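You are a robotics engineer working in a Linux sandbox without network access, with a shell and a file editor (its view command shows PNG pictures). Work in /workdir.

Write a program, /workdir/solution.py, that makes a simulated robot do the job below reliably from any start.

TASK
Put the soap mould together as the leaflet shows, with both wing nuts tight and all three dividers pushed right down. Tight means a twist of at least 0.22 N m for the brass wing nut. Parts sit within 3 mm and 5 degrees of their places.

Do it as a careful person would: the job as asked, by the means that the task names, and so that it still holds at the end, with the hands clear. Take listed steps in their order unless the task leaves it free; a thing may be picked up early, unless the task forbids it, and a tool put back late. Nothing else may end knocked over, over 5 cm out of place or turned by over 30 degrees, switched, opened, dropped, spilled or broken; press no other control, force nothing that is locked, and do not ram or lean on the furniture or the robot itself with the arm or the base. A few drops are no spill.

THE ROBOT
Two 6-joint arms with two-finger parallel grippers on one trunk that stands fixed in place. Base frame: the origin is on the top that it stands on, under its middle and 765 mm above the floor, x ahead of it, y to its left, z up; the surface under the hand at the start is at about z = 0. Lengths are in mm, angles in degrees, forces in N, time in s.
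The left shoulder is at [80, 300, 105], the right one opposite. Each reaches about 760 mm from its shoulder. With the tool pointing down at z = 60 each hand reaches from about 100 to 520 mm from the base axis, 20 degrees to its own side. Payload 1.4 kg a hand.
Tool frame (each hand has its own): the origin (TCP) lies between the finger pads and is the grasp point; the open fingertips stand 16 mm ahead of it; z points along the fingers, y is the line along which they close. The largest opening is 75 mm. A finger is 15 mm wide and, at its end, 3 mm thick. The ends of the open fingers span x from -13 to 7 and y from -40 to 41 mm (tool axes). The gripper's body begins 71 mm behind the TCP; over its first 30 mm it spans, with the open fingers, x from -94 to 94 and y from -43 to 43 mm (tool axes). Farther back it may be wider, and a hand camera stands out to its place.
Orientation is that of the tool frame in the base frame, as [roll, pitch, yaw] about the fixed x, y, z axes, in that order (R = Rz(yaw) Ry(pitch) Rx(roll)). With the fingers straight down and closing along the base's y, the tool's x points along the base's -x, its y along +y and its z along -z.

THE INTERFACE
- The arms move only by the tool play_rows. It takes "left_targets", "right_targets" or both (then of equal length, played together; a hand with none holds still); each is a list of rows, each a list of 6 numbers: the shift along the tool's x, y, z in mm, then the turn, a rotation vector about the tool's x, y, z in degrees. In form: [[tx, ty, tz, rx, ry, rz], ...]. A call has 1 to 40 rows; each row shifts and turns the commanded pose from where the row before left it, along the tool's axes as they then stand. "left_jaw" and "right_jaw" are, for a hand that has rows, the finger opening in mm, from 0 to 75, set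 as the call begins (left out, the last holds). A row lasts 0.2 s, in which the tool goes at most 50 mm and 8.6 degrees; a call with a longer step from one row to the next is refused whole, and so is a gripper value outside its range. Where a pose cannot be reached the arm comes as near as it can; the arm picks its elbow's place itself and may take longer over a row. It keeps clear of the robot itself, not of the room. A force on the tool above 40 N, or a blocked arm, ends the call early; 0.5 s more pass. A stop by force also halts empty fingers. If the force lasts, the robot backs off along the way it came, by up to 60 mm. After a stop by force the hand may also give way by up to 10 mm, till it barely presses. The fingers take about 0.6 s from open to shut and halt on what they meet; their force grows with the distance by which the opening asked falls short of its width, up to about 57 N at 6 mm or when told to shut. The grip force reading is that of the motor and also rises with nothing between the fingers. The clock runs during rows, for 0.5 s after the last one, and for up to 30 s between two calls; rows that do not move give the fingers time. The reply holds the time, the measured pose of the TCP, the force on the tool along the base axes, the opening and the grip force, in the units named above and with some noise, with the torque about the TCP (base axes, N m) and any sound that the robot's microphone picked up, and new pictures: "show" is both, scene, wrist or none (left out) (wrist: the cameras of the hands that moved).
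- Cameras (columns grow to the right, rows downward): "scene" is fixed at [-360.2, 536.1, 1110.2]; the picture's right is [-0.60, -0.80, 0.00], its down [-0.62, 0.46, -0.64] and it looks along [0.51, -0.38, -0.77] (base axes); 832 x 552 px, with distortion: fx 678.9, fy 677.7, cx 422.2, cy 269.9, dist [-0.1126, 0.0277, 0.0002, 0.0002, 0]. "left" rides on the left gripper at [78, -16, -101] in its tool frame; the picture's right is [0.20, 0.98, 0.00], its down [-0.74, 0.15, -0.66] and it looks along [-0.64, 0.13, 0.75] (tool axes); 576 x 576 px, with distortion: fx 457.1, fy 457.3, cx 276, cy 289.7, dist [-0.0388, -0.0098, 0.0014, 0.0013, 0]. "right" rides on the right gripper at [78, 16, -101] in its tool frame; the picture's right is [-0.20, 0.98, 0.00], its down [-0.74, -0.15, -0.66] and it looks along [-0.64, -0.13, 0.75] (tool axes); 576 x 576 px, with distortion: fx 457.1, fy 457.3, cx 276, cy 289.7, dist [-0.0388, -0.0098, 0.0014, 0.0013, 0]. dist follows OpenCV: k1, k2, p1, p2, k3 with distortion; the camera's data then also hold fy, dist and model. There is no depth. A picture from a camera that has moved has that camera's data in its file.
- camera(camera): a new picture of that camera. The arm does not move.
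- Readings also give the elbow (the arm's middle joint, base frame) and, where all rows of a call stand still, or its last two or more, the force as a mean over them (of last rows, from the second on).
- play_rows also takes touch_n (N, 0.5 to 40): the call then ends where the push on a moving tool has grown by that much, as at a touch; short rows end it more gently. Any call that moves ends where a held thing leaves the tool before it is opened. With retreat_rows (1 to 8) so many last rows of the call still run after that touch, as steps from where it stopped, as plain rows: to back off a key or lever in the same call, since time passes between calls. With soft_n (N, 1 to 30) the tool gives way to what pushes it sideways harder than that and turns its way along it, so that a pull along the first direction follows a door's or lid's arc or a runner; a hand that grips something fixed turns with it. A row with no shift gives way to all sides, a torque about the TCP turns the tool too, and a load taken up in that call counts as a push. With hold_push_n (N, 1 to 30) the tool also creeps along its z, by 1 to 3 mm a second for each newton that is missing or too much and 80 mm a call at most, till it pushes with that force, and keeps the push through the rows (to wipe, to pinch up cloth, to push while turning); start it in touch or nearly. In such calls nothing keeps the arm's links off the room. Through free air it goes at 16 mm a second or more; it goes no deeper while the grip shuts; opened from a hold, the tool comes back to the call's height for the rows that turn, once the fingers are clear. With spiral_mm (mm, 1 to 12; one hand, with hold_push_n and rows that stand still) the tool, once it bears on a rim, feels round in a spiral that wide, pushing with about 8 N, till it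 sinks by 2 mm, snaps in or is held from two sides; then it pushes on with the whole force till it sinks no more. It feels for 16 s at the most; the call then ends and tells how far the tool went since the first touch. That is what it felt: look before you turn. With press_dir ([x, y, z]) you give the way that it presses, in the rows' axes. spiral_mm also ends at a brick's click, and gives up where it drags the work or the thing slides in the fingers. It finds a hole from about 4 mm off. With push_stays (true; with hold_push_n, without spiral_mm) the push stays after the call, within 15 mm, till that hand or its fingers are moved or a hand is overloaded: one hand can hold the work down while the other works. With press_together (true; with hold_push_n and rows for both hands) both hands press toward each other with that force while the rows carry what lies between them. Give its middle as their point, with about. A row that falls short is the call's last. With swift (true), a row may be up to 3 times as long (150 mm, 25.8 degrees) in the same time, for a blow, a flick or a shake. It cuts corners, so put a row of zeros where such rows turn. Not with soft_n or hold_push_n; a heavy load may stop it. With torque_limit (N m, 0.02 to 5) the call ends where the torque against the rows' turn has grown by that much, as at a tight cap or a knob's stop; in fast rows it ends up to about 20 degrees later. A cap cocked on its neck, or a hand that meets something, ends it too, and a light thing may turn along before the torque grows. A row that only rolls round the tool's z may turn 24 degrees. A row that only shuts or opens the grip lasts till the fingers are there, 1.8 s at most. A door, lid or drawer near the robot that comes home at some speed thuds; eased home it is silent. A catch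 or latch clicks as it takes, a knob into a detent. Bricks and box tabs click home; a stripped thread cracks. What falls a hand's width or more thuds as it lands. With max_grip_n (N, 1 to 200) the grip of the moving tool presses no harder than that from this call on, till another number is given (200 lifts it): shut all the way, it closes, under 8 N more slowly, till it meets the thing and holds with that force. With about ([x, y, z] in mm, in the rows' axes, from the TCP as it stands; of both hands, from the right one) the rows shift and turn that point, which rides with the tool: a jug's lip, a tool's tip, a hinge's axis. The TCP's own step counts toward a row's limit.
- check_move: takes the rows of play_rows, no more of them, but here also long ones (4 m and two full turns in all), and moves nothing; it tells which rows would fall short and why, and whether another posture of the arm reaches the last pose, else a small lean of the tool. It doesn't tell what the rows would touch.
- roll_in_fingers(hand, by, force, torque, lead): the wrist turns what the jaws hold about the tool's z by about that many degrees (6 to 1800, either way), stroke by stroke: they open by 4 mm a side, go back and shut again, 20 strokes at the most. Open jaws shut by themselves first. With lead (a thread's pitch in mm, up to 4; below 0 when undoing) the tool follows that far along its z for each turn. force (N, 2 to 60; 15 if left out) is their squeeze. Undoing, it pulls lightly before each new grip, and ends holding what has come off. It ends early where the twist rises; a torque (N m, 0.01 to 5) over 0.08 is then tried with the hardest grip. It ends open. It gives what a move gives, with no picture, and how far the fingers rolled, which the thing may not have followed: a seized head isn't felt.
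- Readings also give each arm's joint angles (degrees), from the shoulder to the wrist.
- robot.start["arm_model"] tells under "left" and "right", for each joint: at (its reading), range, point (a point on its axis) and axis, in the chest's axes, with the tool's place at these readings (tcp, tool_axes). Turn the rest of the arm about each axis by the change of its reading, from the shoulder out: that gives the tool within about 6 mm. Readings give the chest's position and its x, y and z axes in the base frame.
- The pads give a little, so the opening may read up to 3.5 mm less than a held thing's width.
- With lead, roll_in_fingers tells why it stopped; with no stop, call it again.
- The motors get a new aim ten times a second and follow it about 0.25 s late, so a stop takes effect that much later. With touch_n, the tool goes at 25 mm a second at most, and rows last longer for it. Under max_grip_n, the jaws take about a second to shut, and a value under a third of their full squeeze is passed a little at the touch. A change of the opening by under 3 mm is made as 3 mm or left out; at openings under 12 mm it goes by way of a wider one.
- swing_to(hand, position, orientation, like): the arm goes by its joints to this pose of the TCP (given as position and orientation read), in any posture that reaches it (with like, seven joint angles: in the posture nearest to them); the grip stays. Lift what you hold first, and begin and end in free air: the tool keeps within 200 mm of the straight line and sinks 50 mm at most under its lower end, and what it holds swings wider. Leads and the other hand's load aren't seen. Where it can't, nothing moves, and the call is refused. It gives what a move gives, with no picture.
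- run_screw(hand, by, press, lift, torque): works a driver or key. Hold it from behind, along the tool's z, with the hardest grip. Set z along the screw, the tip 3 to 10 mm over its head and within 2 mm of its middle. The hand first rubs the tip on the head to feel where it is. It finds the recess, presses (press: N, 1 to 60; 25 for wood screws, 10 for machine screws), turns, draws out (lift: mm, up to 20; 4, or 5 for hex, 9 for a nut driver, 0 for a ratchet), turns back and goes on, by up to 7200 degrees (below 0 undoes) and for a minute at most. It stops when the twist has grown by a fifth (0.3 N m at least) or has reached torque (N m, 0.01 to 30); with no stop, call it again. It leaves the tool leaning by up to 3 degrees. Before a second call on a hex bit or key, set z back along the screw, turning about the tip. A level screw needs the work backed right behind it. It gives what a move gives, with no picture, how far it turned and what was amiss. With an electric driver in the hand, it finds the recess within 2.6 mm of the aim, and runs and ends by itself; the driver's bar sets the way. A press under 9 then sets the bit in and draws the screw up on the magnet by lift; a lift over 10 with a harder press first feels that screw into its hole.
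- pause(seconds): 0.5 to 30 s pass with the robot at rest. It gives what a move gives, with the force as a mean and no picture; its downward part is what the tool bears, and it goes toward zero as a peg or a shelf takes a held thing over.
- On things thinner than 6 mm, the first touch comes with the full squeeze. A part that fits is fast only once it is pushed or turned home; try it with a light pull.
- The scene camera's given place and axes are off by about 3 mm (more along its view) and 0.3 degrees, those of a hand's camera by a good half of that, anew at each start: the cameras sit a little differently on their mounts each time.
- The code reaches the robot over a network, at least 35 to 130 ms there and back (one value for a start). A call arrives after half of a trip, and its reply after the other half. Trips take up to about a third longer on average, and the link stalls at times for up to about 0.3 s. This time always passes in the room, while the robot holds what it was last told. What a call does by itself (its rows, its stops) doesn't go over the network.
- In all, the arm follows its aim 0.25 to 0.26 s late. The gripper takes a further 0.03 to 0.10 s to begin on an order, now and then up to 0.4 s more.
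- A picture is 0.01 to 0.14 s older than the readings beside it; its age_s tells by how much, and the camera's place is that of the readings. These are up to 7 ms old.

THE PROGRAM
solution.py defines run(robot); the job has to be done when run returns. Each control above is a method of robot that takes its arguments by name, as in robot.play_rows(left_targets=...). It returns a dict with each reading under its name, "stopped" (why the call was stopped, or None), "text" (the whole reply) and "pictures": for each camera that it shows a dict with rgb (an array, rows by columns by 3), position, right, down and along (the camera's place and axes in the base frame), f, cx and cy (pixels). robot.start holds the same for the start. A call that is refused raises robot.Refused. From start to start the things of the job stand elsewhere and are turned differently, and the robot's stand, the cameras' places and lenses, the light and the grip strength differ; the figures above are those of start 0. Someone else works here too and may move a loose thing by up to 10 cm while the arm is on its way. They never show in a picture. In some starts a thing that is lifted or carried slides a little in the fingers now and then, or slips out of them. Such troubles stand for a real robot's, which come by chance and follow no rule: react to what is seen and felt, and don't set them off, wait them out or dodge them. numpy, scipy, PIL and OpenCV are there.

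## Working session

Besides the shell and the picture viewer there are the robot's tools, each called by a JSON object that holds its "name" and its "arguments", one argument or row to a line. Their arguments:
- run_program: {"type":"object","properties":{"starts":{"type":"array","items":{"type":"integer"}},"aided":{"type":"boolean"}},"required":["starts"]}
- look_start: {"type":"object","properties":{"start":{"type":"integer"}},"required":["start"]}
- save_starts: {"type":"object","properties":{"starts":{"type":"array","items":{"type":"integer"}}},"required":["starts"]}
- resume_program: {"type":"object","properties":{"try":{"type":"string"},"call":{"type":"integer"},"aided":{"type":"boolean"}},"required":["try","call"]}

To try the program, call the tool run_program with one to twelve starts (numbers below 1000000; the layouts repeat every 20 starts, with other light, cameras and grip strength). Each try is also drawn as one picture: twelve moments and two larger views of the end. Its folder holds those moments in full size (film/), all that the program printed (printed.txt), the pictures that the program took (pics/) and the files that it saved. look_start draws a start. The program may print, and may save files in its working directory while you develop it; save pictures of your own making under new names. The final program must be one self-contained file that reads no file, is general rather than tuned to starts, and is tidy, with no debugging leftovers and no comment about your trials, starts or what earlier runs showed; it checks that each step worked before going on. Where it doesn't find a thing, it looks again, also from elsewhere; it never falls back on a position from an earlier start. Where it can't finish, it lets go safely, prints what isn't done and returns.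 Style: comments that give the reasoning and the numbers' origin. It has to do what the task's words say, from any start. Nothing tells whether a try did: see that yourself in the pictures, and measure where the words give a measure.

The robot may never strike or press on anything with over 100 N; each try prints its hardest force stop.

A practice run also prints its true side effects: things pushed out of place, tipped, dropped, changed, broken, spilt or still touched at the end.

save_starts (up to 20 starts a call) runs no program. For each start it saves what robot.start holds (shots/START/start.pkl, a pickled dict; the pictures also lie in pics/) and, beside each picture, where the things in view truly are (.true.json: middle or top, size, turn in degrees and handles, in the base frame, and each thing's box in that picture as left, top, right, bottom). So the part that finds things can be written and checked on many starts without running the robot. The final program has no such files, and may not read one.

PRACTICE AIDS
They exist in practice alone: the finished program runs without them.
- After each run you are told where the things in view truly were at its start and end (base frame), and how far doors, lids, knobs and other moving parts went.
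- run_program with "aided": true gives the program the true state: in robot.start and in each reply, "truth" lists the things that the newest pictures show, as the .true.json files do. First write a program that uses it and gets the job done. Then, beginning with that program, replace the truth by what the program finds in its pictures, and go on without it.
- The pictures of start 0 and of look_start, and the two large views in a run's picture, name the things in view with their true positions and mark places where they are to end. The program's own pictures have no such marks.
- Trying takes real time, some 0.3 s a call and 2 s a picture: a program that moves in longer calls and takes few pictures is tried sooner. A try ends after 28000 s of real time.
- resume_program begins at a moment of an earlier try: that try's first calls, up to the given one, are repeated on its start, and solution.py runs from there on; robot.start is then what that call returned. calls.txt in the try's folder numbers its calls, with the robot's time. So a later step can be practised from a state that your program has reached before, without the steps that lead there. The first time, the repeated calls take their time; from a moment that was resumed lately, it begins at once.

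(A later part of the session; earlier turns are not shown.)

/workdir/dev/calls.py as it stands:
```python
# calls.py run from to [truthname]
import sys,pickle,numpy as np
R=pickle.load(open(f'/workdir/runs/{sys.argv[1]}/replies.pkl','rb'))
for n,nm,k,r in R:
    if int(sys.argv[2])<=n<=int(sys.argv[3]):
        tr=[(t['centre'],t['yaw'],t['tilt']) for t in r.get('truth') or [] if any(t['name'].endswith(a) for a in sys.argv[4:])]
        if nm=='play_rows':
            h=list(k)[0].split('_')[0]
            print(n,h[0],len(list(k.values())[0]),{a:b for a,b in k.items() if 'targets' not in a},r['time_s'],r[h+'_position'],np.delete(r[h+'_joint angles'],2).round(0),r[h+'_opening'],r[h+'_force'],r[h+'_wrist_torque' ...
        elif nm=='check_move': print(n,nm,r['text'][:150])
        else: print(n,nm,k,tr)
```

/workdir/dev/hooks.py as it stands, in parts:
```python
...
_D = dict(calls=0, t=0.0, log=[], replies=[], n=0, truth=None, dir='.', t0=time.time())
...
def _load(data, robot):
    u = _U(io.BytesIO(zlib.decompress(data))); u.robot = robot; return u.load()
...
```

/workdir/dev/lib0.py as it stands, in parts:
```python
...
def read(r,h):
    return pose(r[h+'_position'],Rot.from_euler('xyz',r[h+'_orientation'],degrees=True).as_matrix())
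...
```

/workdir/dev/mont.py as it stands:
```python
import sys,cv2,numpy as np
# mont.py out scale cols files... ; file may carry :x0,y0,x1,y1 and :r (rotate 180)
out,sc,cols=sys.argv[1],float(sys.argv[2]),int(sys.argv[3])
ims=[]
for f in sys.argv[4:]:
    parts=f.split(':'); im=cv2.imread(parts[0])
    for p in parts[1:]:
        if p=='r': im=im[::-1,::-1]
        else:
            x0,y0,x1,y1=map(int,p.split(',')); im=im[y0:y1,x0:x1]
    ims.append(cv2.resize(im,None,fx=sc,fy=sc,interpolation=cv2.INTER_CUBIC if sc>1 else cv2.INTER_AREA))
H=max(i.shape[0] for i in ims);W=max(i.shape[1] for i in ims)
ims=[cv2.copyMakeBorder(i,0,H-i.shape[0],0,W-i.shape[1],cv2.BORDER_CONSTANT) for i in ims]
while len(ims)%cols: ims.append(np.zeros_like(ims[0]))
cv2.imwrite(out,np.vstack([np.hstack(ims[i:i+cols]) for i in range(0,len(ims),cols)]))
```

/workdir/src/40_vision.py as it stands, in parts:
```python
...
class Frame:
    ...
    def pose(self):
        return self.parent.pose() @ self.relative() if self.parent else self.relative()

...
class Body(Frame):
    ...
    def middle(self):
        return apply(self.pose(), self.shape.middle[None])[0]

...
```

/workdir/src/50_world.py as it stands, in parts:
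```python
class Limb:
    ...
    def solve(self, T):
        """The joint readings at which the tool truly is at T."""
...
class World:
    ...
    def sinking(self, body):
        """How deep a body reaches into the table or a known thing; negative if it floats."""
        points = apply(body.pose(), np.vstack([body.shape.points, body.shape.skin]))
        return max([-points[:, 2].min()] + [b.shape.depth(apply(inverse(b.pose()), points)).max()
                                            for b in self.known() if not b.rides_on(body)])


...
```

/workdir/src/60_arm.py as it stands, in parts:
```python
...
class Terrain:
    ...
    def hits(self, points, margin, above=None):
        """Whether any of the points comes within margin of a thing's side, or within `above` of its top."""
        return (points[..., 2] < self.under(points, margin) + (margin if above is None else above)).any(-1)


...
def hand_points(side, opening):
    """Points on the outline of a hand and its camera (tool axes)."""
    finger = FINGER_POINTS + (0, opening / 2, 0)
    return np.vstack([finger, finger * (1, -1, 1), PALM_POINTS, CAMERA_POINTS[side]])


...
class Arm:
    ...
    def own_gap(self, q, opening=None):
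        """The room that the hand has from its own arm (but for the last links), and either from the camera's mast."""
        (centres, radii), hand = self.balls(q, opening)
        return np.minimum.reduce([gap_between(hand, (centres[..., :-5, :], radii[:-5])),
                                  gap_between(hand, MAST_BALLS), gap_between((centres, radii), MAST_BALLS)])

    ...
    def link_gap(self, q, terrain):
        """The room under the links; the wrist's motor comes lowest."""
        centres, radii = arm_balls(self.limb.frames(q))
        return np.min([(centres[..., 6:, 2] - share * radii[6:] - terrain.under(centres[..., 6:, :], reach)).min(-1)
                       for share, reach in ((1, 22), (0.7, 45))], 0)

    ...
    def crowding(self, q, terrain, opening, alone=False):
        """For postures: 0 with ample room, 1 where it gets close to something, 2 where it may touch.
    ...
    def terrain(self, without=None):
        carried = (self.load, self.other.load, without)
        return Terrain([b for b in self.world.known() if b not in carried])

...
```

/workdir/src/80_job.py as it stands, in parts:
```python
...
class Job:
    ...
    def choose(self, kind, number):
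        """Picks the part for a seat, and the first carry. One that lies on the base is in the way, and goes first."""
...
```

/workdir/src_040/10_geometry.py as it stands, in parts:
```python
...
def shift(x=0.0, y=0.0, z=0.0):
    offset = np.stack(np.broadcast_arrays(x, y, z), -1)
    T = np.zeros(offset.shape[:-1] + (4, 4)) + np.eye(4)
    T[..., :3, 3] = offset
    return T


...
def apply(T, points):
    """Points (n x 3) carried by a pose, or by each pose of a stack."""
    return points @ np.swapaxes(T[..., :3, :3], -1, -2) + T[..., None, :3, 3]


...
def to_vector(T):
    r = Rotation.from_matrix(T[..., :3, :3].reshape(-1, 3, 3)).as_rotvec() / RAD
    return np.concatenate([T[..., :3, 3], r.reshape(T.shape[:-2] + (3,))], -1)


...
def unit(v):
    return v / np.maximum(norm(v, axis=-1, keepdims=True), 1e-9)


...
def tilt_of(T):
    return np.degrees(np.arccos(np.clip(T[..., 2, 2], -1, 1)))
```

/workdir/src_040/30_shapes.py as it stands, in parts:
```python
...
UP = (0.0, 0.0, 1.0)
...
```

{"name": "run_program", "arguments": {
  "starts": [41,61,81,101,60,64,65,67,68,70,72,76],
  "aided": true
}}

```text
start 41: the program ran to its end; ended at 890 s after 611 calls; force stops 0; side effects: none; picture: runs/042_start41/film.png
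truly, at the start (base frame, mm): soap mould base middle [318.0, 54.0, 46.0], turned -90.0 degrees; soap mould side middle [357.0, 398.0, 38.0], turned -1.0 degrees; soap mould end middle [387.0, -165.0, 36.0], turned -90.0 degrees; short soap divider middle [286.0, -305.0, 42.0], turned 0.0 degrees; soap mould side middle [356.0, 328.0, 38.0], turned -1.0 degrees; soap mould end middle [387.0, -235.0, 36.0], turned -90.0 degrees; short soap divider middle [411.0, -305.0, 42.0], turned 0.0 degrees; long soap divider middle [356.0, 258.0, 42.0], turned -1.0 degrees; brass wing nut middle [226.0, -175.0, 17.0], turned -88.0 degrees; brass wing nut middle [218.0, -264.0, 17.0], turned 167.0 degrees; left soap mould parts board middle [356.0, 328.0, 12.0], turned -91.0 degrees; right soap mould parts board middle [347.0, -227.0, 12.0], turned -90.0 degrees; soap mould leaflet middle [593.0, 45.0, 133.0], turned -90.0 degrees
truly, at the end (base frame, mm): soap mould base middle [321.0, 55.0, 46.0], turned -92.0 degrees; soap mould side middle [372.0, 53.0, 46.0], turned -92.0 degrees; soap mould end middle [324.0, 167.0, 48.0], turned 88.0 degrees; short soap divider middle [320.0, 24.0, 54.0], turned -2.0 degrees; soap mould side middle [270.0, 56.0, 46.0], turned -92.0 degrees; soap mould end middle [318.0, -58.0, 48.0], turned -92.0 degrees; short soap divider middle [322.0, 85.0, 54.0], turned -1.0 degrees; long soap divider middle [321.0, 55.0, 54.0], turned -92.0 degrees; brass wing nut middle [324.0, 177.0, 87.0], turned -63.0 degrees; brass wing nut middle [317.0, -67.0, 87.0], turned -172.0 degrees; left soap mould parts board middle [356.0, 328.0, 12.0], turned -91.0 degrees; right soap mould parts board middle [347.0, -227.0, 12.0], turned -90.0 degrees;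 soap mould leaflet middle [593.0, 45.0, 133.0], turned -90.0 degrees
The mould is together.

start 61: the program ran to its end; ended at 1024 s after 709 calls; force stops 0; side effects: none; picture: runs/042_start61/film.png
truly, at the start (base frame, mm): soap mould base middle [318.0, 54.0, 46.0], turned -90.0 degrees; soap mould side middle [357.0, 398.0, 38.0], turned -1.0 degrees; soap mould end middle [387.0, -165.0, 36.0], turned -90.0 degrees; short soap divider middle [286.0, -305.0, 42.0], turned 0.0 degrees; soap mould side middle [356.0, 328.0, 38.0], turned -1.0 degrees; soap mould end middle [387.0, -235.0, 36.0], turned -90.0 degrees; short soap divider middle [411.0, -305.0, 42.0], turned 0.0 degrees; long soap divider middle [356.0, 258.0, 42.0], turned -1.0 degrees; brass wing nut middle [226.0, -175.0, 17.0], turned -88.0 degrees; brass wing nut middle [218.0, -264.0, 17.0], turned 167.0 degrees; left soap mould parts board middle [356.0, 328.0, 12.0], turned -91.0 degrees; right soap mould parts board middle [347.0, -227.0, 12.0], turned -90.0 degrees; soap mould leaflet middle [593.0, 45.0, 133.0], turned -90.0 degrees
truly, at the end (base frame, mm): soap mould base middle [320.0, 46.0, 46.0], turned -90.0 degrees; soap mould side middle [371.0, 46.0, 46.0], turned -90.0 degrees; soap mould end middle [320.0, 159.0, 48.0], turned 90.0 degrees; short soap divider middle [320.0, 14.0, 54.0], turned 0.0 degrees; soap mould side middle [269.0, 46.0, 46.0], turned -90.0 degrees; soap mould end middle [320.0, -67.0, 48.0], turned -90.0 degrees; short soap divider middle [320.0, 77.0, 54.0], turned 0.0 degrees; long soap divider middle [320.0, 46.0, 54.0], turned -90.0 degrees; brass wing nut middle [319.0, 168.0, 87.0], turned -67.0 degrees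; left soap mould parts board middle [356.0, 328.0, 12.0], turned -91.0 degrees; right soap mould parts board middle [347.0, -227.0, 12.0], turned -90.0 degrees; soap mould leaflet middle [593.0, 45.0, 133.0], turned -90.0 degrees
The mould is together.

start 81: the program ran to its end; ended at 990 s after 687 calls; force stops 0; side effects: none; picture: runs/042_start81/film.png
truly, at the start (base frame, mm): soap mould base middle [318.0, 54.0, 46.0], turned -90.0 degrees; soap mould side middle [357.0, 398.0, 38.0], turned -1.0 degrees; soap mould end middle [387.0, -165.0, 36.0], turned -90.0 degrees; short soap divider middle [286.0, -305.0, 42.0], turned 0.0 degrees; soap mould side middle [356.0, 328.0, 38.0], turned -1.0 degrees; soap mould end middle [387.0, -235.0, 36.0], turned -90.0 degrees; short soap divider middle [411.0, -305.0, 42.0], turned 0.0 degrees; long soap divider middle [356.0, 258.0, 42.0], turned -1.0 degrees; brass wing nut middle [226.0, -175.0, 17.0], turned -88.0 degrees; brass wing nut middle [218.0, -264.0, 17.0], turned 167.0 degrees; left soap mould parts board middle [356.0, 328.0, 12.0], turned -91.0 degrees; right soap mould parts board middle [347.0, -227.0, 12.0], turned -90.0 degrees; soap mould leaflet middle [593.0, 45.0, 133.0], turned -90.0 degrees
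truly, at the end (base frame, mm): soap mould base middle [318.0, 54.0, 46.0], turned -92.0 degrees; soap mould side middle [267.0, 56.0, 46.0], turned -92.0 degrees; soap mould end middle [323.0, 166.0, 48.0], turned 88.0 degrees; short soap divider middle [317.0, 22.0, 54.0], turned -2.0 degrees; soap mould side middle [369.0, 52.0, 46.0], turned -92.0 degrees; soap mould end middle [313.0, -59.0, 48.0], turned -92.0 degrees; short soap divider middle [320.0, 85.0, 54.0], turned -2.0 degrees; long soap divider middle [318.0, 54.0, 54.0], turned -92.0 degrees; brass wing nut middle [313.0, -68.0, 87.0], turned -78.0 degrees; brass wing nut middle [323.0, 176.0, 87.0], turned -69.0 degrees; left soap mould parts board middle [356.0, 328.0, 12.0], turned -91.0 degrees; right soap mould parts board middle [347.0, -227.0, 12.0], turned -90.0 degrees; soap mould leaflet middle [593.0, 45.0, 133.0], turned -90.0 degrees
The mould is together.

start 101: the program ran to its end; ended at 959 s after 682 calls; force stops 1, the hardest at 41 N; side effects: none; picture: runs/042_start101/film.png
truly, at the start (base frame, mm): soap mould base middle [318.0, 54.0, 46.0], turned -90.0 degrees; soap mould side middle [357.0, 398.0, 38.0], turned -1.0 degrees; soap mould end middle [387.0, -165.0, 36.0], turned -90.0 degrees; short soap divider middle [286.0, -305.0, 42.0], turned 0.0 degrees; soap mould side middle [356.0, 328.0, 38.0], turned -1.0 degrees; soap mould end middle [387.0, -235.0, 36.0], turned -90.0 degrees; short soap divider middle [411.0, -305.0, 42.0], turned 0.0 degrees; long soap divider middle [356.0, 258.0, 42.0], turned -1.0 degrees; brass wing nut middle [226.0, -175.0, 17.0], turned -88.0 degrees; brass wing nut middle [218.0, -264.0, 17.0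], turned 167.0 degrees; left soap mould parts board middle [356.0, 328.0, 12.0], turned -91.0 degrees; right soap mould parts board middle [347.0, -227.0, 12.0], turned -90.0 degrees; soap mould leaflet middle [593.0, 45.0, 133.0], turned -90.0 degrees
truly, at the end (base frame, mm): soap mould base middle [321.0, 52.0, 46.0], turned -91.0 degrees; soap mould side middle [270.0, 53.0, 46.0], turned -91.0 degrees; soap mould end middle [323.0, 165.0, 48.0], turned 89.0 degrees; short soap divider middle [320.0, 21.0, 54.0], turned -1.0 degrees; soap mould side middle [372.0, 51.0, 46.0], turned -91.0 degrees; soap mould end middle [319.0, -61.0, 48.0], turned -91.0 degrees; short soap divider middle [322.0, 83.0, 54.0], turned -1.0 degrees; long soap divider middle [321.0, 52.0, 54.0], turned -91.0 degrees; brass wing nut middle [319.0, -70.0, 87.0], turned -18.0 degrees; brass wing nut middle [323.0, 174.0, 87.0], turned 10.0 degrees; left soap mould parts board middle [356.0, 328.0, 12.0], turned -91.0 degrees; right soap mould parts board middle [347.0, -227.0, 12.0], turned -90.0 degrees; soap mould leaflet middle [593.0, 45.0, 133.0], turned -90.0 degrees
The mould is together.

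start 60: the program ran to its end; ended at 1104 s after 719 calls; force stops 0; side effects: none; picture: runs/042_start60/film.png
truly, at the start (base frame, mm): soap mould base middle [294.0, 11.0, 46.0], turned -87.0 degrees; soap mould side middle [306.0, 361.0, 38.0], turned 3.0 degrees; soap mould end middle [375.0, -204.0, 36.0], turned -87.0 degrees; short soap divider middle [282.0, -349.0, 42.0], turned 3.0 degrees; soap mould side middle [310.0, 292.0, 38.0], turned 3.0 degrees; soap mould end middle [378.0, -274.0, 36.0], turned -87.0 degrees; short soap divider middle [407.0, -342.0, 42.0], turned 3.0 degrees; long soap divider middle [313.0, 222.0, 42.0], turned 3.0 degrees; brass wing nut middle [224.0, -171.0, 16.0], turned 41.0 degrees; brass wing nut middle [235.0, -241.0, 17.0], turned -167.0 degrees; right soap mould parts board middle [338.0, -268.0, 12.0], turned -87.0 degrees; left soap mould parts board middle [309.0, 292.0, 12.0], turned -87.0 degrees; soap mould leaflet middle [564.0, 24.0, 133.0], turned -86.0 degrees
truly, at the end (base frame, mm): soap mould base middle [297.0, 10.0, 46.0], turned -87.0 degrees; soap mould side middle [246.0, 8.0, 46.0], turned -87.0 degrees; soap mould end middle [292.0, 122.0, 48.0], turned 93.0 degrees; short soap divider middle [299.0, -21.0, 54.0], turned 3.0 degrees; soap mould side middle [348.0, 12.0, 46.0], turned -87.0 degrees; soap mould end middle [302.0, -102.0, 48.0], turned -87.0 degrees; short soap divider middle [296.0, 41.0, 54.0], turned 3.0 degrees; long soap divider middle [297.0, 10.0, 54.0], turned -87.0 degrees; brass wing nut middle [303.0, -112.0, 87.0], turned -30.0 degrees; brass wing nut middle [292.0, 132.0, 87.0], turned -7.0 degrees; left soap mould parts board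 middle [309.0, 292.0, 12.0], turned -87.0 degrees; right soap mould parts board middle [339.0, -267.0, 12.0], turned -88.0 degrees; soap mould leaflet middle [564.0, 24.0, 133.0], turned -86.0 degrees
The mould is together.

start 64: the program ran to its end; ended at 1028 s after 712 calls; force stops 0; side effects: none; picture: runs/042_start64/film.png
truly, at the start (base frame, mm): soap mould base middle [307.0, 28.0, 46.0], turned -94.0 degrees; soap mould side middle [364.0, 375.0, 38.0], turned -4.0 degrees; soap mould end middle [359.0, -195.0, 36.0], turned -94.0 degrees; short soap divider middle [249.0, -327.0, 42.0], turned -4.0 degrees; soap mould side middle [358.0, 305.0, 38.0], turned -4.0 degrees; soap mould end middle [354.0, -265.0, 36.0], turned -94.0 degrees; short soap divider middle [373.0, -336.0, 42.0], turned -4.0 degrees; long soap divider middle [353.0, 235.0, 42.0], turned -4.0 degrees; brass wing nut middle [211.0, -150.0, 17.0], turned -59.0 degrees; brass wing nut middle [197.0, -288.0, 17.0], turned -171.0 degrees; left soap mould parts board middle [358.0, 305.0, 12.0], turned -94.0 degrees; right soap mould parts board middle [315.0, -253.0, 12.0], turned -94.0 degrees; soap mould leaflet middle [576.0, 7.0, 133.0], turned -93.0 degrees
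truly, at the end (base frame, mm): soap mould base middle [315.0, 22.0, 46.0], turned -92.0 degrees; soap mould side middle [367.0, 19.0, 46.0], turned -92.0 degrees; soap mould end middle [319.0, 133.0, 48.0], turned 88.0 degrees; short soap divider middle [315.0, -10.0, 54.0], turned 178.0 degrees; soap mould side middle [265.0, 23.0, 46.0], turned -92.0 degrees; soap mould end middle [312.0, -91.0, 48.0], turned -92.0 degrees; short soap divider middle [317.0, 52.0, 54.0], turned -2.0 degrees; long soap divider middle [316.0, 21.0, 54.0], turned -92.0 degrees; brass wing nut middle [311.0, -100.0, 87.0], turned 124.0 degrees; brass wing nut middle [320.0, 144.0, 87.0], turned 3.0 degrees; left soap mould parts board middle [358.0, 305.0, 12.0], turned -94.0 degrees; right soap mould parts board middle [315.0, -254.0, 12.0], turned -94.0 degrees; soap mould leaflet middle [576.0, 7.0, 133.0], turned -93.0 degrees
The mould is together.

start 65: the program ran to its end; ended at 857 s after 457 calls; force stops 0; side effects: none; picture: runs/042_start65/film.png
truly, at the start (base frame, mm): soap mould base middle [309.0, -4.0, 46.0], turned -98.0 degrees; soap mould side middle [426.0, 327.0, 38.0], turned -9.0 degrees; soap mould end middle [347.0, -230.0, 36.0], turned -98.0 degrees; short soap divider middle [229.0, -354.0, 42.0], turned -8.0 degrees; soap mould side middle [415.0, 258.0, 38.0], turned -9.0 degrees; soap mould end middle [337.0, -300.0, 36.0], turned -98.0 degrees; short soap divider middle [352.0, -372.0, 42.0], turned -8.0 degrees; long soap divider middle [403.0, 189.0, 42.0], turned -9.0 degrees; brass wing nut middle [171.0, -197.0, 17.0], turned -159.0 degrees; brass wing nut middle [195.0, -275.0, 17.0], turned -117.0 degrees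; left soap mould parts board middle [415.0, 258.0, 12.0], turned -99.0 degrees; right soap mould parts board middle [299.0, -286.0, 12.0], turned -98.0 degrees; soap mould leaflet middle [606.0, -58.0, 133.0], turned -98.0 degrees
truly, at the end (base frame, mm): soap mould base middle [309.0, -4.0, 46.0], turned -98.0 degrees; soap mould side middle [259.0, 3.0, 46.0], turned -98.0 degrees; soap mould end middle [293.0, -115.0, 48.0], turned -98.0 degrees; short soap divider middle [229.0, -354.0, 42.0], turned -8.0 degrees; soap mould side middle [360.0, -11.0, 46.0], turned -98.0 degrees; soap mould end middle [231.0, 98.0, 19.0], turned -13.0 degrees; short soap divider middle [352.0, -372.0, 42.0], turned -8.0 degrees; long soap divider middle [403.0, 189.0, 42.0], turned -9.0 degrees; brass wing nut middle [172.0, -197.0, 17.0], turned -159.0 degrees; brass wing nut middle [194.0, -276.0, 17.0], turned -117.0 degrees; left soap mould parts board middle [415.0, 258.0, 12.0], turned -99.0 degrees; right soap mould parts board middle [299.0, -286.0, 12.0], turned -98.0 degrees; soap mould leaflet middle [606.0, -58.0, 133.0], turned -98.0 degrees
Giving up: the end can't be fitted.
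Not done: end 2, nut 1, nut 2, long 1, short 2, short 1.

start 67: the program ran to its end; ended at 995 s after 669 calls; force stops 0; side effects: none; picture: runs/042_start67/film.png
truly, at the start (base frame, mm): soap mould base middle [306.0, 66.0, 46.0], turned -93.0 degrees; soap mould side middle [384.0, 412.0, 38.0], turned -5.0 degrees; soap mould end middle [364.0, -157.0, 36.0], turned -93.0 degrees; short soap divider middle [257.0, -290.0, 42.0], turned -3.0 degrees; soap mould side middle [378.0, 342.0, 38.0], turned -5.0 degrees; soap mould end middle [360.0, -226.0, 36.0], turned -93.0 degrees; short soap divider middle [382.0, -297.0, 42.0], turned -3.0 degrees; long soap divider middle [372.0, 272.0, 42.0], turned -5.0 degrees; brass wing nut middle [195.0, -134.0, 16.0], turned 44.0 degrees; brass wing nut middle [213.0, -242.0, 17.0], turned -108.0 degrees; left soap mould parts board middle [378.0, 342.0, 12.0], turned -95.0 degrees; right soap mould parts board middle [321.0, -216.0, 12.0], turned -93.0 degrees; soap mould leaflet middle [594.0, 43.0, 133.0], turned -94.0 degrees
truly, at the end (base frame, mm): soap mould base middle [311.0, 66.0, 46.0], turned -93.0 degrees; soap mould side middle [362.0, 63.0, 46.0], turned -92.0 degrees; soap mould end middle [306.0, -47.0, 48.0], turned -93.0 degrees; short soap divider middle [309.0, 34.0, 54.0], turned 177.0 degrees; soap mould side middle [260.0, 68.0, 46.0], turned -92.0 degrees; soap mould end middle [315.0, 177.0, 48.0], turned 87.0 degrees; short soap divider middle [311.0, 96.0, 54.0], turned -2.0 degrees; long soap divider middle [311.0, 65.0, 54.0], turned -92.0 degrees; brass wing nut middle [316.0, 188.0, 87.0], turned -88.0 degrees; left soap mould parts board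 middle [378.0, 342.0, 12.0], turned -95.0 degrees; right soap mould parts board middle [321.0, -216.0, 12.0], turned -93.0 degrees; soap mould leaflet middle [594.0, 43.0, 133.0], turned -94.0 degrees
The mould is together.

start 68: the program ran to its end; ended at 1101 s after 707 calls; force stops 0; side effects: none; picture: runs/042_start68/film.png
truly, at the start (base frame, mm): soap mould base middle [293.0, 47.0, 46.0], turned -85.0 degrees; soap mould side middle [306.0, 393.0, 38.0], turned 5.0 degrees; soap mould end middle [380.0, -165.0, 36.0], turned -85.0 degrees; short soap divider middle [292.0, -312.0, 42.0], turned 5.0 degrees; soap mould side middle [311.0, 324.0, 38.0], turned 5.0 degrees; soap mould end middle [386.0, -235.0, 36.0], turned -85.0 degrees; short soap divider middle [416.0, -302.0, 42.0], turned 5.0 degrees; long soap divider middle [317.0, 254.0, 42.0], turned 5.0 degrees; brass wing nut middle [224.0, -187.0, 17.0], turned 31.0 degrees; brass wing nut middle [239.0, -251.0, 17.0], turned -108.0 degrees; right soap mould parts board middle [345.0, -230.0, 12.0], turned -85.0 degrees; left soap mould parts board middle [311.0, 324.0, 12.0], turned -85.0 degrees; soap mould leaflet middle [573.0, 64.0, 133.0], turned -84.0 degrees
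truly, at the end (base frame, mm): soap mould base middle [294.0, 48.0, 46.0], turned -85.0 degrees; soap mould side middle [345.0, 53.0, 46.0], turned -85.0 degrees; soap mould end middle [283.0, 159.0, 48.0], turned 95.0 degrees; short soap divider middle [297.0, 16.0, 54.0], turned 6.0 degrees; soap mould side middle [243.0, 43.0, 46.0], turned -85.0 degrees; soap mould end middle [305.0, -64.0, 48.0], turned -85.0 degrees; short soap divider middle [291.0, 78.0, 54.0], turned 6.0 degrees; long soap divider middle [294.0, 48.0, 54.0], turned -84.0 degrees; brass wing nut middle [305.0, -73.0, 87.0], turned -57.0 degrees; brass wing nut middle [282.0, 170.0, 87.0], turned -173.0 degrees; left soap mould parts board middle [311.0, 324.0, 12.0], turned -85.0 degrees; right soap mould parts board middle [345.0, -230.0, 12.0], turned -85.0 degrees; soap mould leaflet middle [573.0, 64.0, 133.0], turned -84.0 degrees
The mould is together.

start 70: the program ran to its end; ended at 1027 s after 744 calls; force stops 0; side effects: none; picture: runs/042_start70/film.png
truly, at the start (base frame, mm): soap mould base middle [310.0, 70.0, 46.0], turned -85.0 degrees; soap mould side middle [357.0, 430.0, 38.0], turned 2.0 degrees; soap mould end middle [395.0, -136.0, 36.0], turned -85.0 degrees; short soap divider middle [308.0, -284.0, 42.0], turned 5.0 degrees; soap mould side middle [360.0, 360.0, 38.0], turned 2.0 degrees; soap mould end middle [401.0, -206.0, 36.0], turned -85.0 degrees; short soap divider middle [432.0, -273.0, 42.0], turned 5.0 degrees; long soap divider middle [362.0, 290.0, 42.0], turned 2.0 degrees; brass wing nut middle [206.0, -144.0, 9.0], turned 34.0 degrees; left soap mould parts board middle [360.0, 360.0, 12.0], turned -88.0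 degrees; right soap mould parts board middle [361.0, -201.0, 12.0], turned -85.0 degrees; soap mould leaflet middle [610.0, 89.0, 133.0], turned -87.0 degrees
truly, at the end (base frame, mm): soap mould base middle [317.0, 75.0, 46.0], turned -86.0 degrees; soap mould side middle [368.0, 77.0, 46.0], turned -86.0 degrees; soap mould end middle [324.0, -38.0, 48.0], turned -86.0 degrees; short soap divider middle [319.0, 43.0, 54.0], turned 4.0 degrees; soap mould side middle [266.0, 71.0, 46.0], turned -86.0 degrees; soap mould end middle [310.0, 186.0, 48.0], turned 94.0 degrees; short soap divider middle [315.0, 106.0, 54.0], turned 4.0 degrees; long soap divider middle [317.0, 75.0, 54.0], turned -86.0 degrees; brass wing nut middle [309.0, 196.0, 87.0], turned 17.0 degrees; brass wing nut middle [325.0, -47.0, 87.0], turned 22.0 degrees; left soap mould parts board middle [360.0, 360.0, 12.0], turned -88.0 degrees; right soap mould parts board middle [361.0, -201.0, 12.0], turned -85.0 degrees; soap mould leaflet middle [610.0, 89.0, 133.0], turned -87.0 degrees
The mould is together.

start 72: the program ran to its end; ended at 1013 s after 687 calls; force stops 1, the hardest at 43 N; side effects: none; picture: runs/042_start72/film.png
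truly, at the start (base frame, mm): soap mould base middle [315.0, 62.0, 46.0], turned -89.0 degrees; soap mould side middle [377.0, 412.0, 38.0], turned -4.0 degrees; soap mould end middle [374.0, -155.0, 36.0], turned -92.0 degrees; short soap divider middle [269.0, -291.0, 42.0], turned -2.0 degrees; soap mould side middle [372.0, 342.0, 38.0], turned -4.0 degrees; soap mould end middle [372.0, -225.0, 36.0], turned -92.0 degrees; short soap divider middle [394.0, -295.0, 42.0], turned -2.0 degrees; long soap divider middle [367.0, 272.0, 42.0], turned -4.0 degrees; brass wing nut middle [186.0, -137.0, 9.0], turned 164.0 degrees; left soap mould parts board middle [372.0, 342.0, 12.0], turned -94.0 degrees; right soap mould parts board middle [332.0, -215.0, 12.0], turned -92.0 degrees; soap mould leaflet middle [592.0, 46.0, 133.0], turned -93.0 degrees
truly, at the end (base frame, mm): soap mould base middle [318.0, 59.0, 46.0], turned -91.0 degrees; soap mould side middle [369.0, 58.0, 46.0], turned -91.0 degrees; soap mould end middle [320.0, 171.0, 48.0], turned 89.0 degrees; short soap divider middle [318.0, 27.0, 54.0], turned 0.0 degrees; soap mould side middle [267.0, 60.0, 46.0], turned -91.0 degrees; soap mould end middle [317.0, -54.0, 48.0], turned -91.0 degrees; short soap divider middle [319.0, 90.0, 54.0], turned -1.0 degrees; long soap divider middle [319.0, 59.0, 54.0], turned -91.0 degrees; brass wing nut middle [320.0, 181.0, 87.0], turned -50.0 degrees; left soap mould parts board middle [372.0, 342.0, 12.0], turned -94.0 degrees; right soap mould parts board middle [332.0, -215.0, 12.0], turned -92.0 degrees; soap mould leaflet middle [592.0, 46.0, 133.0], turned -93.0 degrees
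The mould is together.

start 76: the program ran to its end; ended at 317 s after 267 calls; force stops 0; side effects: none; picture: runs/042_start76/film.png
truly, at the start (base frame, mm): soap mould base middle [267.0, 91.0, 46.0], turned -90.0 degrees; soap mould side middle [319.0, 433.0, 38.0], turned 0.0 degrees; soap mould end middle [337.0, -126.0, 36.0], turned -90.0 degrees; short soap divider middle [237.0, -266.0, 42.0], turned 0.0 degrees; soap mould side middle [318.0, 363.0, 38.0], turned 0.0 degrees; soap mould end middle [337.0, -196.0, 36.0], turned -90.0 degrees; short soap divider middle [362.0, -266.0, 42.0], turned 0.0 degrees; long soap divider middle [318.0, 293.0, 42.0], turned 0.0 degrees; brass wing nut middle [191.0, -98.0, 17.0], turned -100.0 degrees; brass wing nut middle [224.0, -175.0, 17.0], turned -99.0 degrees; left soap mould parts board middle [318.0, 363.0, 12.0], turned -90.0 degrees; right soap mould parts board middle [297.0, -188.0, 12.0], turned -90.0 degrees; soap mould leaflet middle [556.0, 81.0, 133.0], turned -89.0 degrees
truly, at the end (base frame, mm): soap mould base middle [267.0, 91.0, 46.0], turned -90.0 degrees; soap mould side middle [216.0, 91.0, 46.0], turned -90.0 degrees; soap mould end middle [268.0, -22.0, 48.0], turned -90.0 degrees; short soap divider middle [237.0, -266.0, 42.0], turned 0.0 degrees; soap mould side middle [318.0, 91.0, 46.0], turned -90.0 degrees; soap mould end middle [389.0, -207.0, 20.0], turned -98.0 degrees; short soap divider middle [362.0, -266.0, 42.0], turned 0.0 degrees; long soap divider middle [318.0, 293.0, 42.0], turned 0.0 degrees; brass wing nut middle [191.0, -100.0, 17.0], turned -100.0 degrees; brass wing nut middle [224.0, -177.0, 17.0], turned -99.0 degrees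; left soap mould parts board middle [318.0, 363.0, 12.0], turned -90.0 degrees; right soap mould parts board middle [297.0, -188.0, 12.0], turned -90.0 degrees; soap mould leaflet middle [556.0, 81.0, 133.0], turned -89.0 degrees
Giving up: the end can't be fitted.
Not done: end 2, nut 1, nut 2, long 1, short 2, short 1.
```

```bash
cd /workdir; bash dev/sm.sh 042 | sed -E 's/( \([0-9]+ moved [a-z]+\))+/ (m)/g; s/( \[[0-9]+ way to bring the [a-z]+ to\])+/ [noway]/g' | cut -c1-420; for s in 65 76; do echo; grep -E " push |TROUBLE|found|carry|held|STOPPED|MOVED|gripped|hover \[|down\?|gauge" runs/042_start$s/log.txt | awk '$1>145' | cut -c1-150 | head -24; done
```

```text
41:  Lsi0. Lsi0.3 Ren2. Ren14_ Len1. Lnu12w44/48.T02 Rnu24w10/1>w44/56.T02 Llo0.P Rsh6. Rsh4.PP 890s 1954s
60:  Lsi0. Lsi0. Ren2. Ren6. Lnu8 [201 nut has shifted] Lnu8 [228 nut has shifted] PUSH@241 Lnu23w44/42>w17/83.T02 PUSH@412 Rnu24w44/11>w17/85.T02 Llo0.P Rsh5. Rsh3.2PP 1104s 2531s
61:  Lsi0. Lsi0. Ren2. Ren14 (m) {186 the held thing left the tool; the commanded pose i} [186 end slipped from the fingers] Ren27>_ Len1. Rnu7w44/39.T02 PUSH@391 Rnu25w10/32>w44/51.T02 Llo0.P Rsh6. Rsh3.4PP 1024s 2379s
64:  Lsi0. Lsi0. Ren2. Ren14_ Len1. PUSH@250 Lnu25w10/32>w45/51. (m)T02 PUSH@407 Rnu25w10/34>w45/39.T02 Llo0.P Rsh5. Rsh6.1PP 1028s 2395s
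65:  Lsi0.1 Lsi0. Ren2. Ren4 [174 end twisted in the fingers] {181 the held thing left the tool; the commanded pose i} [181 end slipped from the fingers] PUSH@206 (m) [noway] Len28 [385 left arm finds no free way] [noway] Len28 [404 left arm finds no free way] [noway] Len28 [423 left arm finds no free way] [noway] Len28 [442 left arm finds no free way] [noway] 857s 1771s
67:  Lsi0. Lsi0. Ren2.1 Ren14_ Len1. PUSH@225 PUSH@251 Rnu26w10/23>w44/57.T02 Rnu29w10/13>w44/54.T02 Llo0.P Rsh7. Rsh3.1PP 995s 2334s
68:  Lsi0. Lsi0. Ren2. Ren14_ Len1. PUSH@218 PUSH@238 (m) Lnu25w10/28>w45/58.T02 Rnu24w10/3>w45/68.T02 Llo0.P Rsh5.5 Rsh4.PP 1101s 2592s
70:  (m) Lsi0w12/0. Lsi0. Ren2 (m) {148 the held thing left the tool; the commanded pose i} [148 end slipped from the fingers] Ren5. Ren24>_ Len1. Rnu22w44/11>w17/81.T02 PUSH@427 Rnu29w11/29 [457 nut has slid in the fingers] Rnu23w45/18>w17/82.T02 Llo0.P Rsh6. Rsh4.1PP 1027s 2441s
72:  (m) Lsi0w12/0. Lsi0. Ren2. Ren14_ Len1. PUSH@219 Lnu24w10/18>w44/54.T02 PUSH@368 Rnu24w10/1> (m) {406 the held thing left the tool; the commanded pose i} [406 nut slipped from the fingers] Rnu24w44/4>w17/90.T02 Llo0. {592 the force on the tool passed its limit at 43 N (th}P Rsh7. Rsh7.PP 1013s 2393s
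76:  Lsi0.1 Lsi0. Ren2. Ren14_ (m) {177 the held thing left the tool; the commanded pose i} [177 end slipped from the fingers] Ren19 [195 right arm finds no free way] Ren19 [198 right arm finds no free way] Ren19 [201 right arm finds no free way] Ren19 [204 right arm finds no free way] Ren19 [207 right arm finds no free way] Ren19 [210 right arm finds no free way] Ren19 [213 right arm finds no free way] Ren19 [216 ri
81:  Lsi0. Lsi0. Ren2. Ren14_ Len1. PUSH@249 Rnu26w10/14>w45/46.T02 PUSH@400 Rnu25w10/15>w44/62.T02 Llo0.P Rsh7. Rsh4.PP 990s 2234s
101:  Lsi0. Lsi0. Ren2.1 Ren14_ Len1. Rnu7 [248 right arm fell short] Rnu26w10/17>w44/45.T02 PUSH@379 Rnu24w44/32>w17/77.T02 Llo0. {577 the force on the tool passed its limit at 41 N (th}P Rsh6.2 Rsh4.PP 958s 2206s

148 155s hover [0.5 -0.2 70.6 0.5 -0.3 0.3] in hand [-24.9 0.1 55.1 124.7 -124.7 -5.4]
153 160s   down? [-0.4 -0.4 20.0 -0.2 0.3 -0.0] 20.35 0.08
154 162s   down? [-0.3 0.3 5.6 0.0 0.0 -0.0] 5.69 0.00
156 164s   down? [-0.3 0.7 0.5 1.1 -0.1 0.0] 0.54 0.22
161 168s carry end right 3.64 True [0.0 -16.9 50.9 113.4 113.4 -25.1] [328.8 98.0 19.8 -0.1 -0.1 172.4]
173 181s gripped [0.5 0.3 0.1 0.2 0.0 -0.1] 29.10 tilt 25.21 sink 0.10 1.80
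174 183s TROUBLE the end twisted in the fingers
181 195s STOPPED stopped in row 33 (right hand): the held thing left the tool; the commanded pose is now the measured one
181 195s TROUBLE the end slipped from the fingers
206 261s found end [217.0 53.9 18.9] 32.40
206 261s push end left [190.7 -32.8 21.9 136.3 104.6 9.2] [15.5 58.0 0.0]
212 283s MOVED soap mould end [211.0, 51.0, 19.0] -8.00 -> [220.0, 71.0, 19.0] -10.00 32
213 285s MOVED soap mould end [220.0, 71.0, 19.0] -10.00 -> [231.0, 98.0, 19.0] -13.00 32
371 778s found end [236.5 100.8 19.2] 32.34
371 778s TROUBLE no way to bring the end to its place
375 791s TROUBLE no way to bring the end to its place
379 794s carry end left 28.03 False [40.3 0.0 52.2 -0.0 -140.0 -0.0] [150.0 50.0 0.0 0.0 0.0 60.0]
385 800s TROUBLE the left arm finds no free way
385 800s TROUBLE no way to bring the end to its place
389 803s TROUBLE no way to bring the end to its place
393 806s TROUBLE no way to bring the end to its place
397 808s TROUBLE no way to bring the end to its place
401 811s carry end left 28.07 False [40.3 0.0 52.2 -0.0 -140.0 -0.0] [150.0 50.0 0.0 0.0 0.0 60.0]
404 815s TROUBLE the left arm finds no free way

148 156s   down? [-0.6 -0.3 20.0 -0.2 0.2 -0.2] 20.25 0.06
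149 158s   down? [-0.3 0.3 6.3 -0.0 -0.0 0.0] 6.30 0.00
151 160s   down? [-0.4 0.6 0.5 0.9 -0.1 0.0] 0.60 0.05
156 165s carry end right 14.17 False [0.0 -18.0 52.0 127.3 127.3 -0.0] [130.0 80.0 0.0 0.0 0.0 60.0]
167 179s gripped [0.4 -0.5 -0.4 -0.0 -0.1 -0.1] 29.10 tilt 0.31 sink -0.06 1.68
169 180s held 13.17 False False [0.0 -18.4 52.5 127.2 127.3 -0.4] [130.0 80.0 0.0 0.0 0.0 60.0]
177 187s MOVED soap mould end [337.0, -196.0, 75.0] -90.00 -> [389.0, -207.0, 20.0] -98.00 60
177 187s STOPPED stopped in row 7 (right hand): the held thing left the tool; the commanded pose is now the measured one
177 187s TROUBLE the end slipped from the fingers
192 232s found end [397.9 -210.5 20.4] 60.16
192 232s carry end right 18.63 False [33.2 0.0 44.8 0.0 175.0 0.0] [130.0 -60.0 0.0 0.0 0.0 80.0]
195 245s TROUBLE the right arm finds no free way
195 245s carry end right 18.63 False [33.2 0.0 44.8 0.0 175.0 0.0] [130.0 -60.0 0.0 0.0 0.0 80.0]
198 248s TROUBLE the right arm finds no free way
198 248s carry end right 18.63 False [33.2 0.0 44.8 0.0 175.0 0.0] [130.0 -60.0 0.0 0.0 0.0 80.0]
201 251s TROUBLE the right arm finds no free way
201 251s carry end right 18.63 False [33.2 0.0 44.8 0.0 175.0 0.0] [130.0 -60.0 0.0 0.0 0.0 80.0]
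204 254s TROUBLE the right arm finds no free way
204 254s carry end right 18.63 False [33.2 0.0 44.8 0.0 175.0 0.0] [130.0 -60.0 0.0 0.0 0.0 80.0]
207 257s TROUBLE the right arm finds no free way
207 257s carry end right 18.63 False [33.2 0.0 44.8 0.0 175.0 0.0] [130.0 -60.0 0.0 0.0 0.0 80.0]
210 260s TROUBLE the right arm finds no free way
210 260s carry end right 18.63 False [33.2 0.0 44.8 0.0 175.0 0.0] [130.0 -60.0 0.0 0.0 0.0 80.0]
213 264s TROUBLE the right arm finds no free way
```

```bash
cd /workdir; ls runs/042_start76/*.pkl | sed 's/.*state_//' | sort -n | tr '\n' ' ' | cut -c1-400; echo; ls runs/042_start65/*.pkl | sed 's/.*state_//' | sort -n | tr '\n' ' ' | cut -c1-500; cat > dev/st.py <<'EOF'
import os; os.environ.setdefault('OPENBLAS_NUM_THREADS','1')
exec(open('/workdir/dev/sim0.py').read())
RESUME=''
exec(open('/workdir/dev/hooks.py').read()); _D['dir']='/tmp'
def state(run,name): return _load(open(glob.glob(f'/workdir/runs/{run}/state_{name}*.pkl')[0],'rb').read(),None)[0]
EOF
cat > dev/t55.py <<'EOF'
exec(open('/workdir/dev/st.py').read())
for run,n in (('042_start76','195'),('042_start65','375')):
    job=state(run,n); w=job.world
    for a in job.arms: a.refused=a.refused[:0]
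    plan,carry=job.choose('end',1); part=plan.part; hold=carry.hold; arm=hold.arm
    print(run,carry.cost,arm.name,hold.width,to_vector(hold.grasp), part.middle(), tilt_of(part.pose()), w.sinking(part))
    if not np.isfinite(carry.cost): continue
    grasp=part.pose()@hold.grasp; way=unit(UP-grasp[2,1]*grasp[:3,1]); print('way',way)
    for d in (40,50,60,70,80):
        T=shift(*(d*way))@grasp; q=arm.limb.solve(T); t=arm.terrain()
        print(d,q.round(),arm.crowding(q,t,hold.opening),arm.own_gap(q,hold.opening),arm.link_gap(q,t),t.hits(apply(T,hand_points(arm.side,hold.opening)),5),plan.terrain.hits(apply(T,hand_points(arm.side,hold.opening)),5))
EOF
python3 dev/t55.py; ls runs/042_start65/film | tail -3
```

```text
runs/042_start76/replies.pkl runs/042_start76/start.pkl 23_survey.pkl 67_hover.pkl 80_side.pkl 106_hover.pkl 115_side.pkl 143_hover.pkl 156_end.pkl 177_end_stuck.pkl 195_end_stuck.pkl 198_end_stuck.pkl 201_end_stuck.pkl 204_end_stuck.pkl 207_end_stuck.pkl 210_end_stuck.pkl 213_end_stuck.pkl 216_end_stuck.pkl 219_end_stuck.pkl 222_end_stuck.pkl 225_end_stuck.pkl 228_end_stuck.pkl 231_end_stuck.pkl 

runs/042_start65/replies.pkl runs/042_start65/start.pkl 25_survey.pkl 69_hover.pkl 82_side.pkl 113_hover.pkl 123_side.pkl 148_hover.pkl 161_end.pkl 174_end_stuck.pkl 181_end_stuck.pkl 214_end.pkl 371_end_stuck.pkl 375_end_stuck.pkl 385_end_stuck.pkl 389_end_stuck.pkl 393_end_stuck.pkl 397_end_stuck.pkl 404_end_stuck.pkl 408_end_stuck.pkl 412_end_stuck.pkl 416_end_stuck.pkl 423_end_stuck.pkl 427_end_stuck.pkl 431_end_stuck.pkl 435_end_stuck.pkl 442_end_stuck.pkl 446_end_stuck.pkl 450_end_stuck.pk
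042_start76 18.627735514636978 right 12 [ 33.22   0.    44.79   0.   175.     0.  ] [ 397.89 -210.55   20.41] 60.157424785337426 1.6111206204563118
way [-0.13 -0.85  0.51]
40 [-12.  46.  77.  80.  33. -21.] 2 25.7119132922395 70.08690165725157 True False
50 [-13.  47.  75.  83.  33. -23.] 2 23.414120124859323 73.46824127110727 True True
60 [-14.  47.  74.  86.  34. -25.] 2 21.070411610595073 76.92489356090712 True True
70 [-16.  47.  72.  89.  34. -27.] 2 18.681855253212106 80.45760150314386 True True
80 [-17.  48.  70.  91.  35. -28.] 2 16.248209501642265 84.06631284899669 True True
042_start65 inf left 12 [-35.32   0.    49.61   0.   140.     0.  ] [236.47 100.71  19.24] 32.34103748687202 2.145821922555797
09_619s.png
10_733s.png
11_857s.png
```

View /workdir/runs/042_start65/film.png

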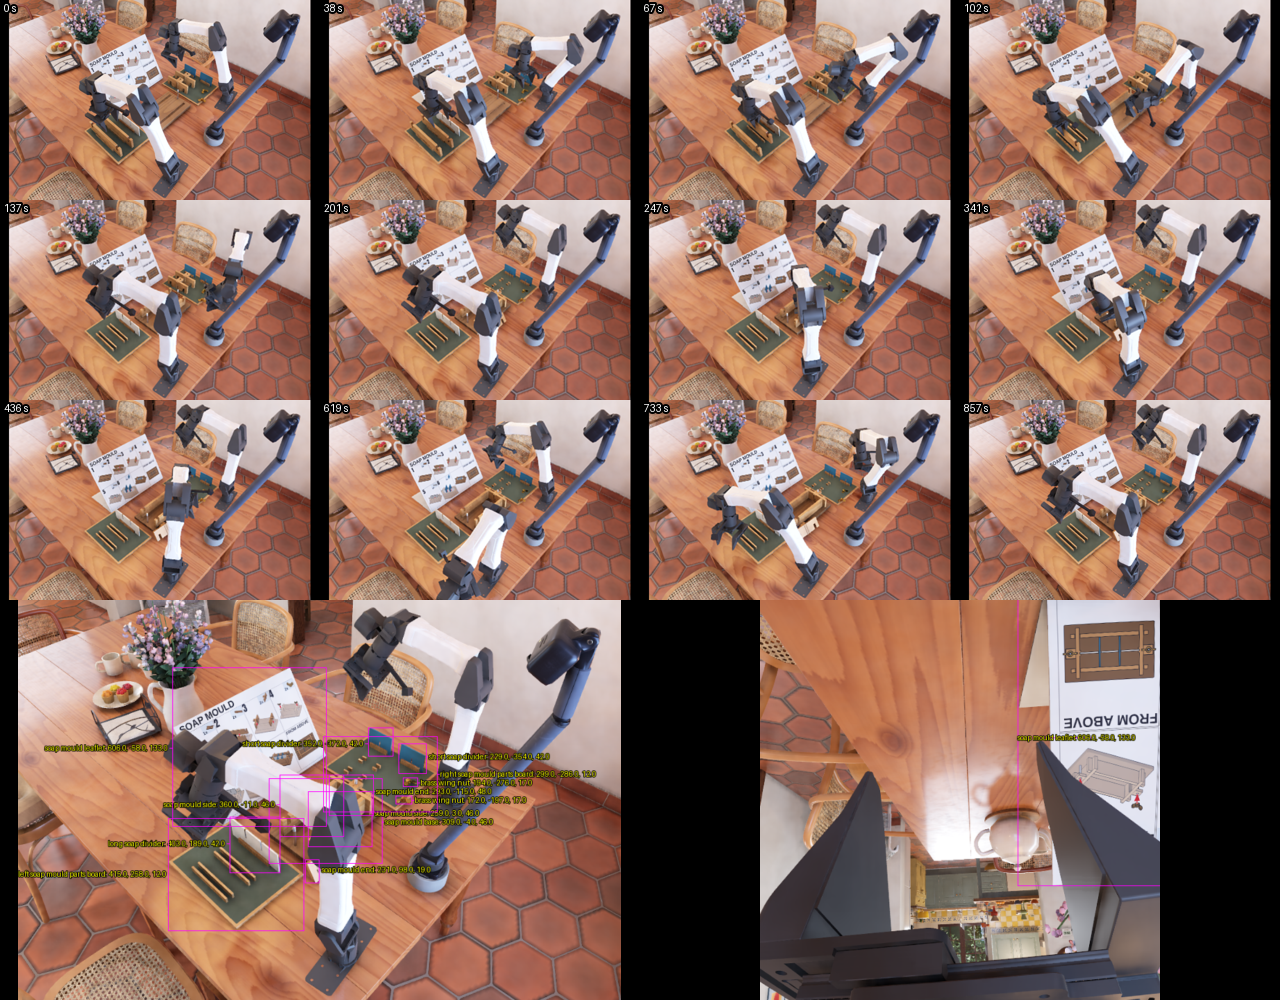

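```bash
cd /workdir && python3 dev/mont.py v/a.png 0.7 3 runs/042_start65/o0206_*.jpg runs/042_start65/o0371_*.jpg runs/042_start76/o0192_*.jpg; awk '$1>=172 && $1<=372' runs/042_start65/log.txt | grep -E "find\?|TROUBLE|push" | cut -c1-130 | head -24; python3 dev/calls.py 042_start65 173 181 | cut -c1-200
```

```text
174 183s TROUBLE the end twisted in the fingers
181 195s TROUBLE the end slipped from the fingers
190 205s   find? end [188.0 58.8 20.0] [218.0 54.2 17.9] 38.25 -1 [3.5 1.9 1.8 0.9 -1.0]
194 218s   find? end [188.0 58.8 20.0] [216.7 54.3 19.3] 32.51 0 [59.7 54.5 1.2 -2.2 -2.4]
198 234s   find? end [188.0 58.8 20.0] [194.0 58.5 36.3] 43.05 0 [2.9 2.5 2.4 -1.4 -1.6]
202 247s   find? end [194.0 58.5 36.3] [217.4 53.9 18.4] 39.17 1 [5.5 3.4 2.4 -2.3 -3.8]
206 261s   find? end [217.4 53.9 18.4] [216.5 53.9 19.4] 32.47 2 [69.5 69.5 15.3 2.8 1.3]
206 261s push end left [190.7 -32.8 21.9 136.3 104.6 9.2] [15.5 58.0 0.0]
221 290s   find? end [227.9 94.6 20.0] [237.6 102.5 19.0] 32.64 -1 [8.8 7.0 6.0 5.9 5.4]
225 304s   find? end [227.9 94.6 20.0] [236.9 102.8 19.5] 32.23 0 [56.0 56.0 -10.5 -12.5 -15.7]
229 319s   find? end [227.9 94.6 20.0] [261.5 123.4 47.3] 179.02 0 [0.8 -0.2 -1.5 -2.4 -2.4]
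233 331s   find? end [261.5 123.4 47.3] [139.8 150.1 22.5] 96.82 -1 [2.8 -0.7 -1.9 -3.3 -4.4]
237 346s   find? end [261.5 123.4 47.3] [236.8 101.0 19.0] 32.45 0 [31.8 11.1 -5.3 -9.4 -9.6]
241 360s   find? end [280.0 150.0 20.0] [245.4 115.6 48.4] 12.14 1 [6.5 -1.5 -3.2 -4.9 -5.0]
245 372s   find? end [245.4 115.6 48.4] [237.3 101.2 20.1] 32.38 0 [46.4 0.7 -6.1 -7.6 -10.3]
249 386s   find? end [280.0 0.0 20.0] [162.3 -27.8 35.5] 58.10 -1 [0.5 -4.4 -4.5 -7.3 -9.2]
253 397s   find? end [130.0 150.0 20.0] [123.9 113.1 27.0] 14.51 1 [5.5 -0.5 -1.2 -1.8 -1.8]
257 412s   find? end [123.9 113.1 27.0] [236.9 101.6 19.1] 32.37 -2 [28.0 5.9 2.9 1.6 -9.1]
263 426s   find? end [130.0 0.0 20.0] [130.3 -46.5 25.1] 99.65 -1 [4.5 1.3 -0.5 -1.5 -3.3]
268 441s   find? end [430.0 150.0 20.0] [443.4 116.4 32.2] 5.96 -1 [-0.9 -2.3 -3.5 -4.7 -6.2]
272 452s   find? end [280.0 300.0 20.0] [254.6 303.7 24.6] 101.85 -1 [1.2 1.0 -0.1 -1.0 -1.0]
276 465s   find? end [430.0 0.0 20.0] [488.5 -107.4 25.1] 18.67 1 [-0.3 -2.8 -3.8 -3.9 -4.6]
282 480s   find? end [488.5 -107.4 25.1] [402.8 -129.4 27.8] 137.30 -2 [-0.1 -4.6 -5.4 -6.3 -6.7]
286 494s   find? end [130.0 300.0 20.0] [171.7 353.5 10.7] 57.39 -1 [3.7 3.1 2.6 2.3 1.3]
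173 r 1 {'right_jaw': 0.0} 181.4 [338.9, -308.8, 55.0] [  4.  10. 110.  71. 113. 109.] 29.1 [3.6, 1.0, 2.2] -0.02  []
174 r 5 {} 183.0 [339.9, -308.9, 93.0] [  4.   8. 103.  79. 113. 109.] 26.9 [-0.1, -0.9, -2.7] 0.01  []
175 check_move every row is in reach
176 check_move every row is in reach
177 l 13 {} 186.7 [382.8, 326.1, 233.7] [-5.  2. 78. 74. 90. -0.] 75.0 [-3.7, 0.0, -3.9] -0.07  []
178 check_move every row is in reach
179 check_move every row is in reach
180 check_move every row is in reach
181 r 33 {} 195.0 [200.3, 41.0, 75.0] [ 72.  22.  88.  69. 114.  85.] 0.0 [-0.3, 0.5, -0.4] -0.04 stopped in row 33 (right hand): the held thing left the tool; the comm []
```

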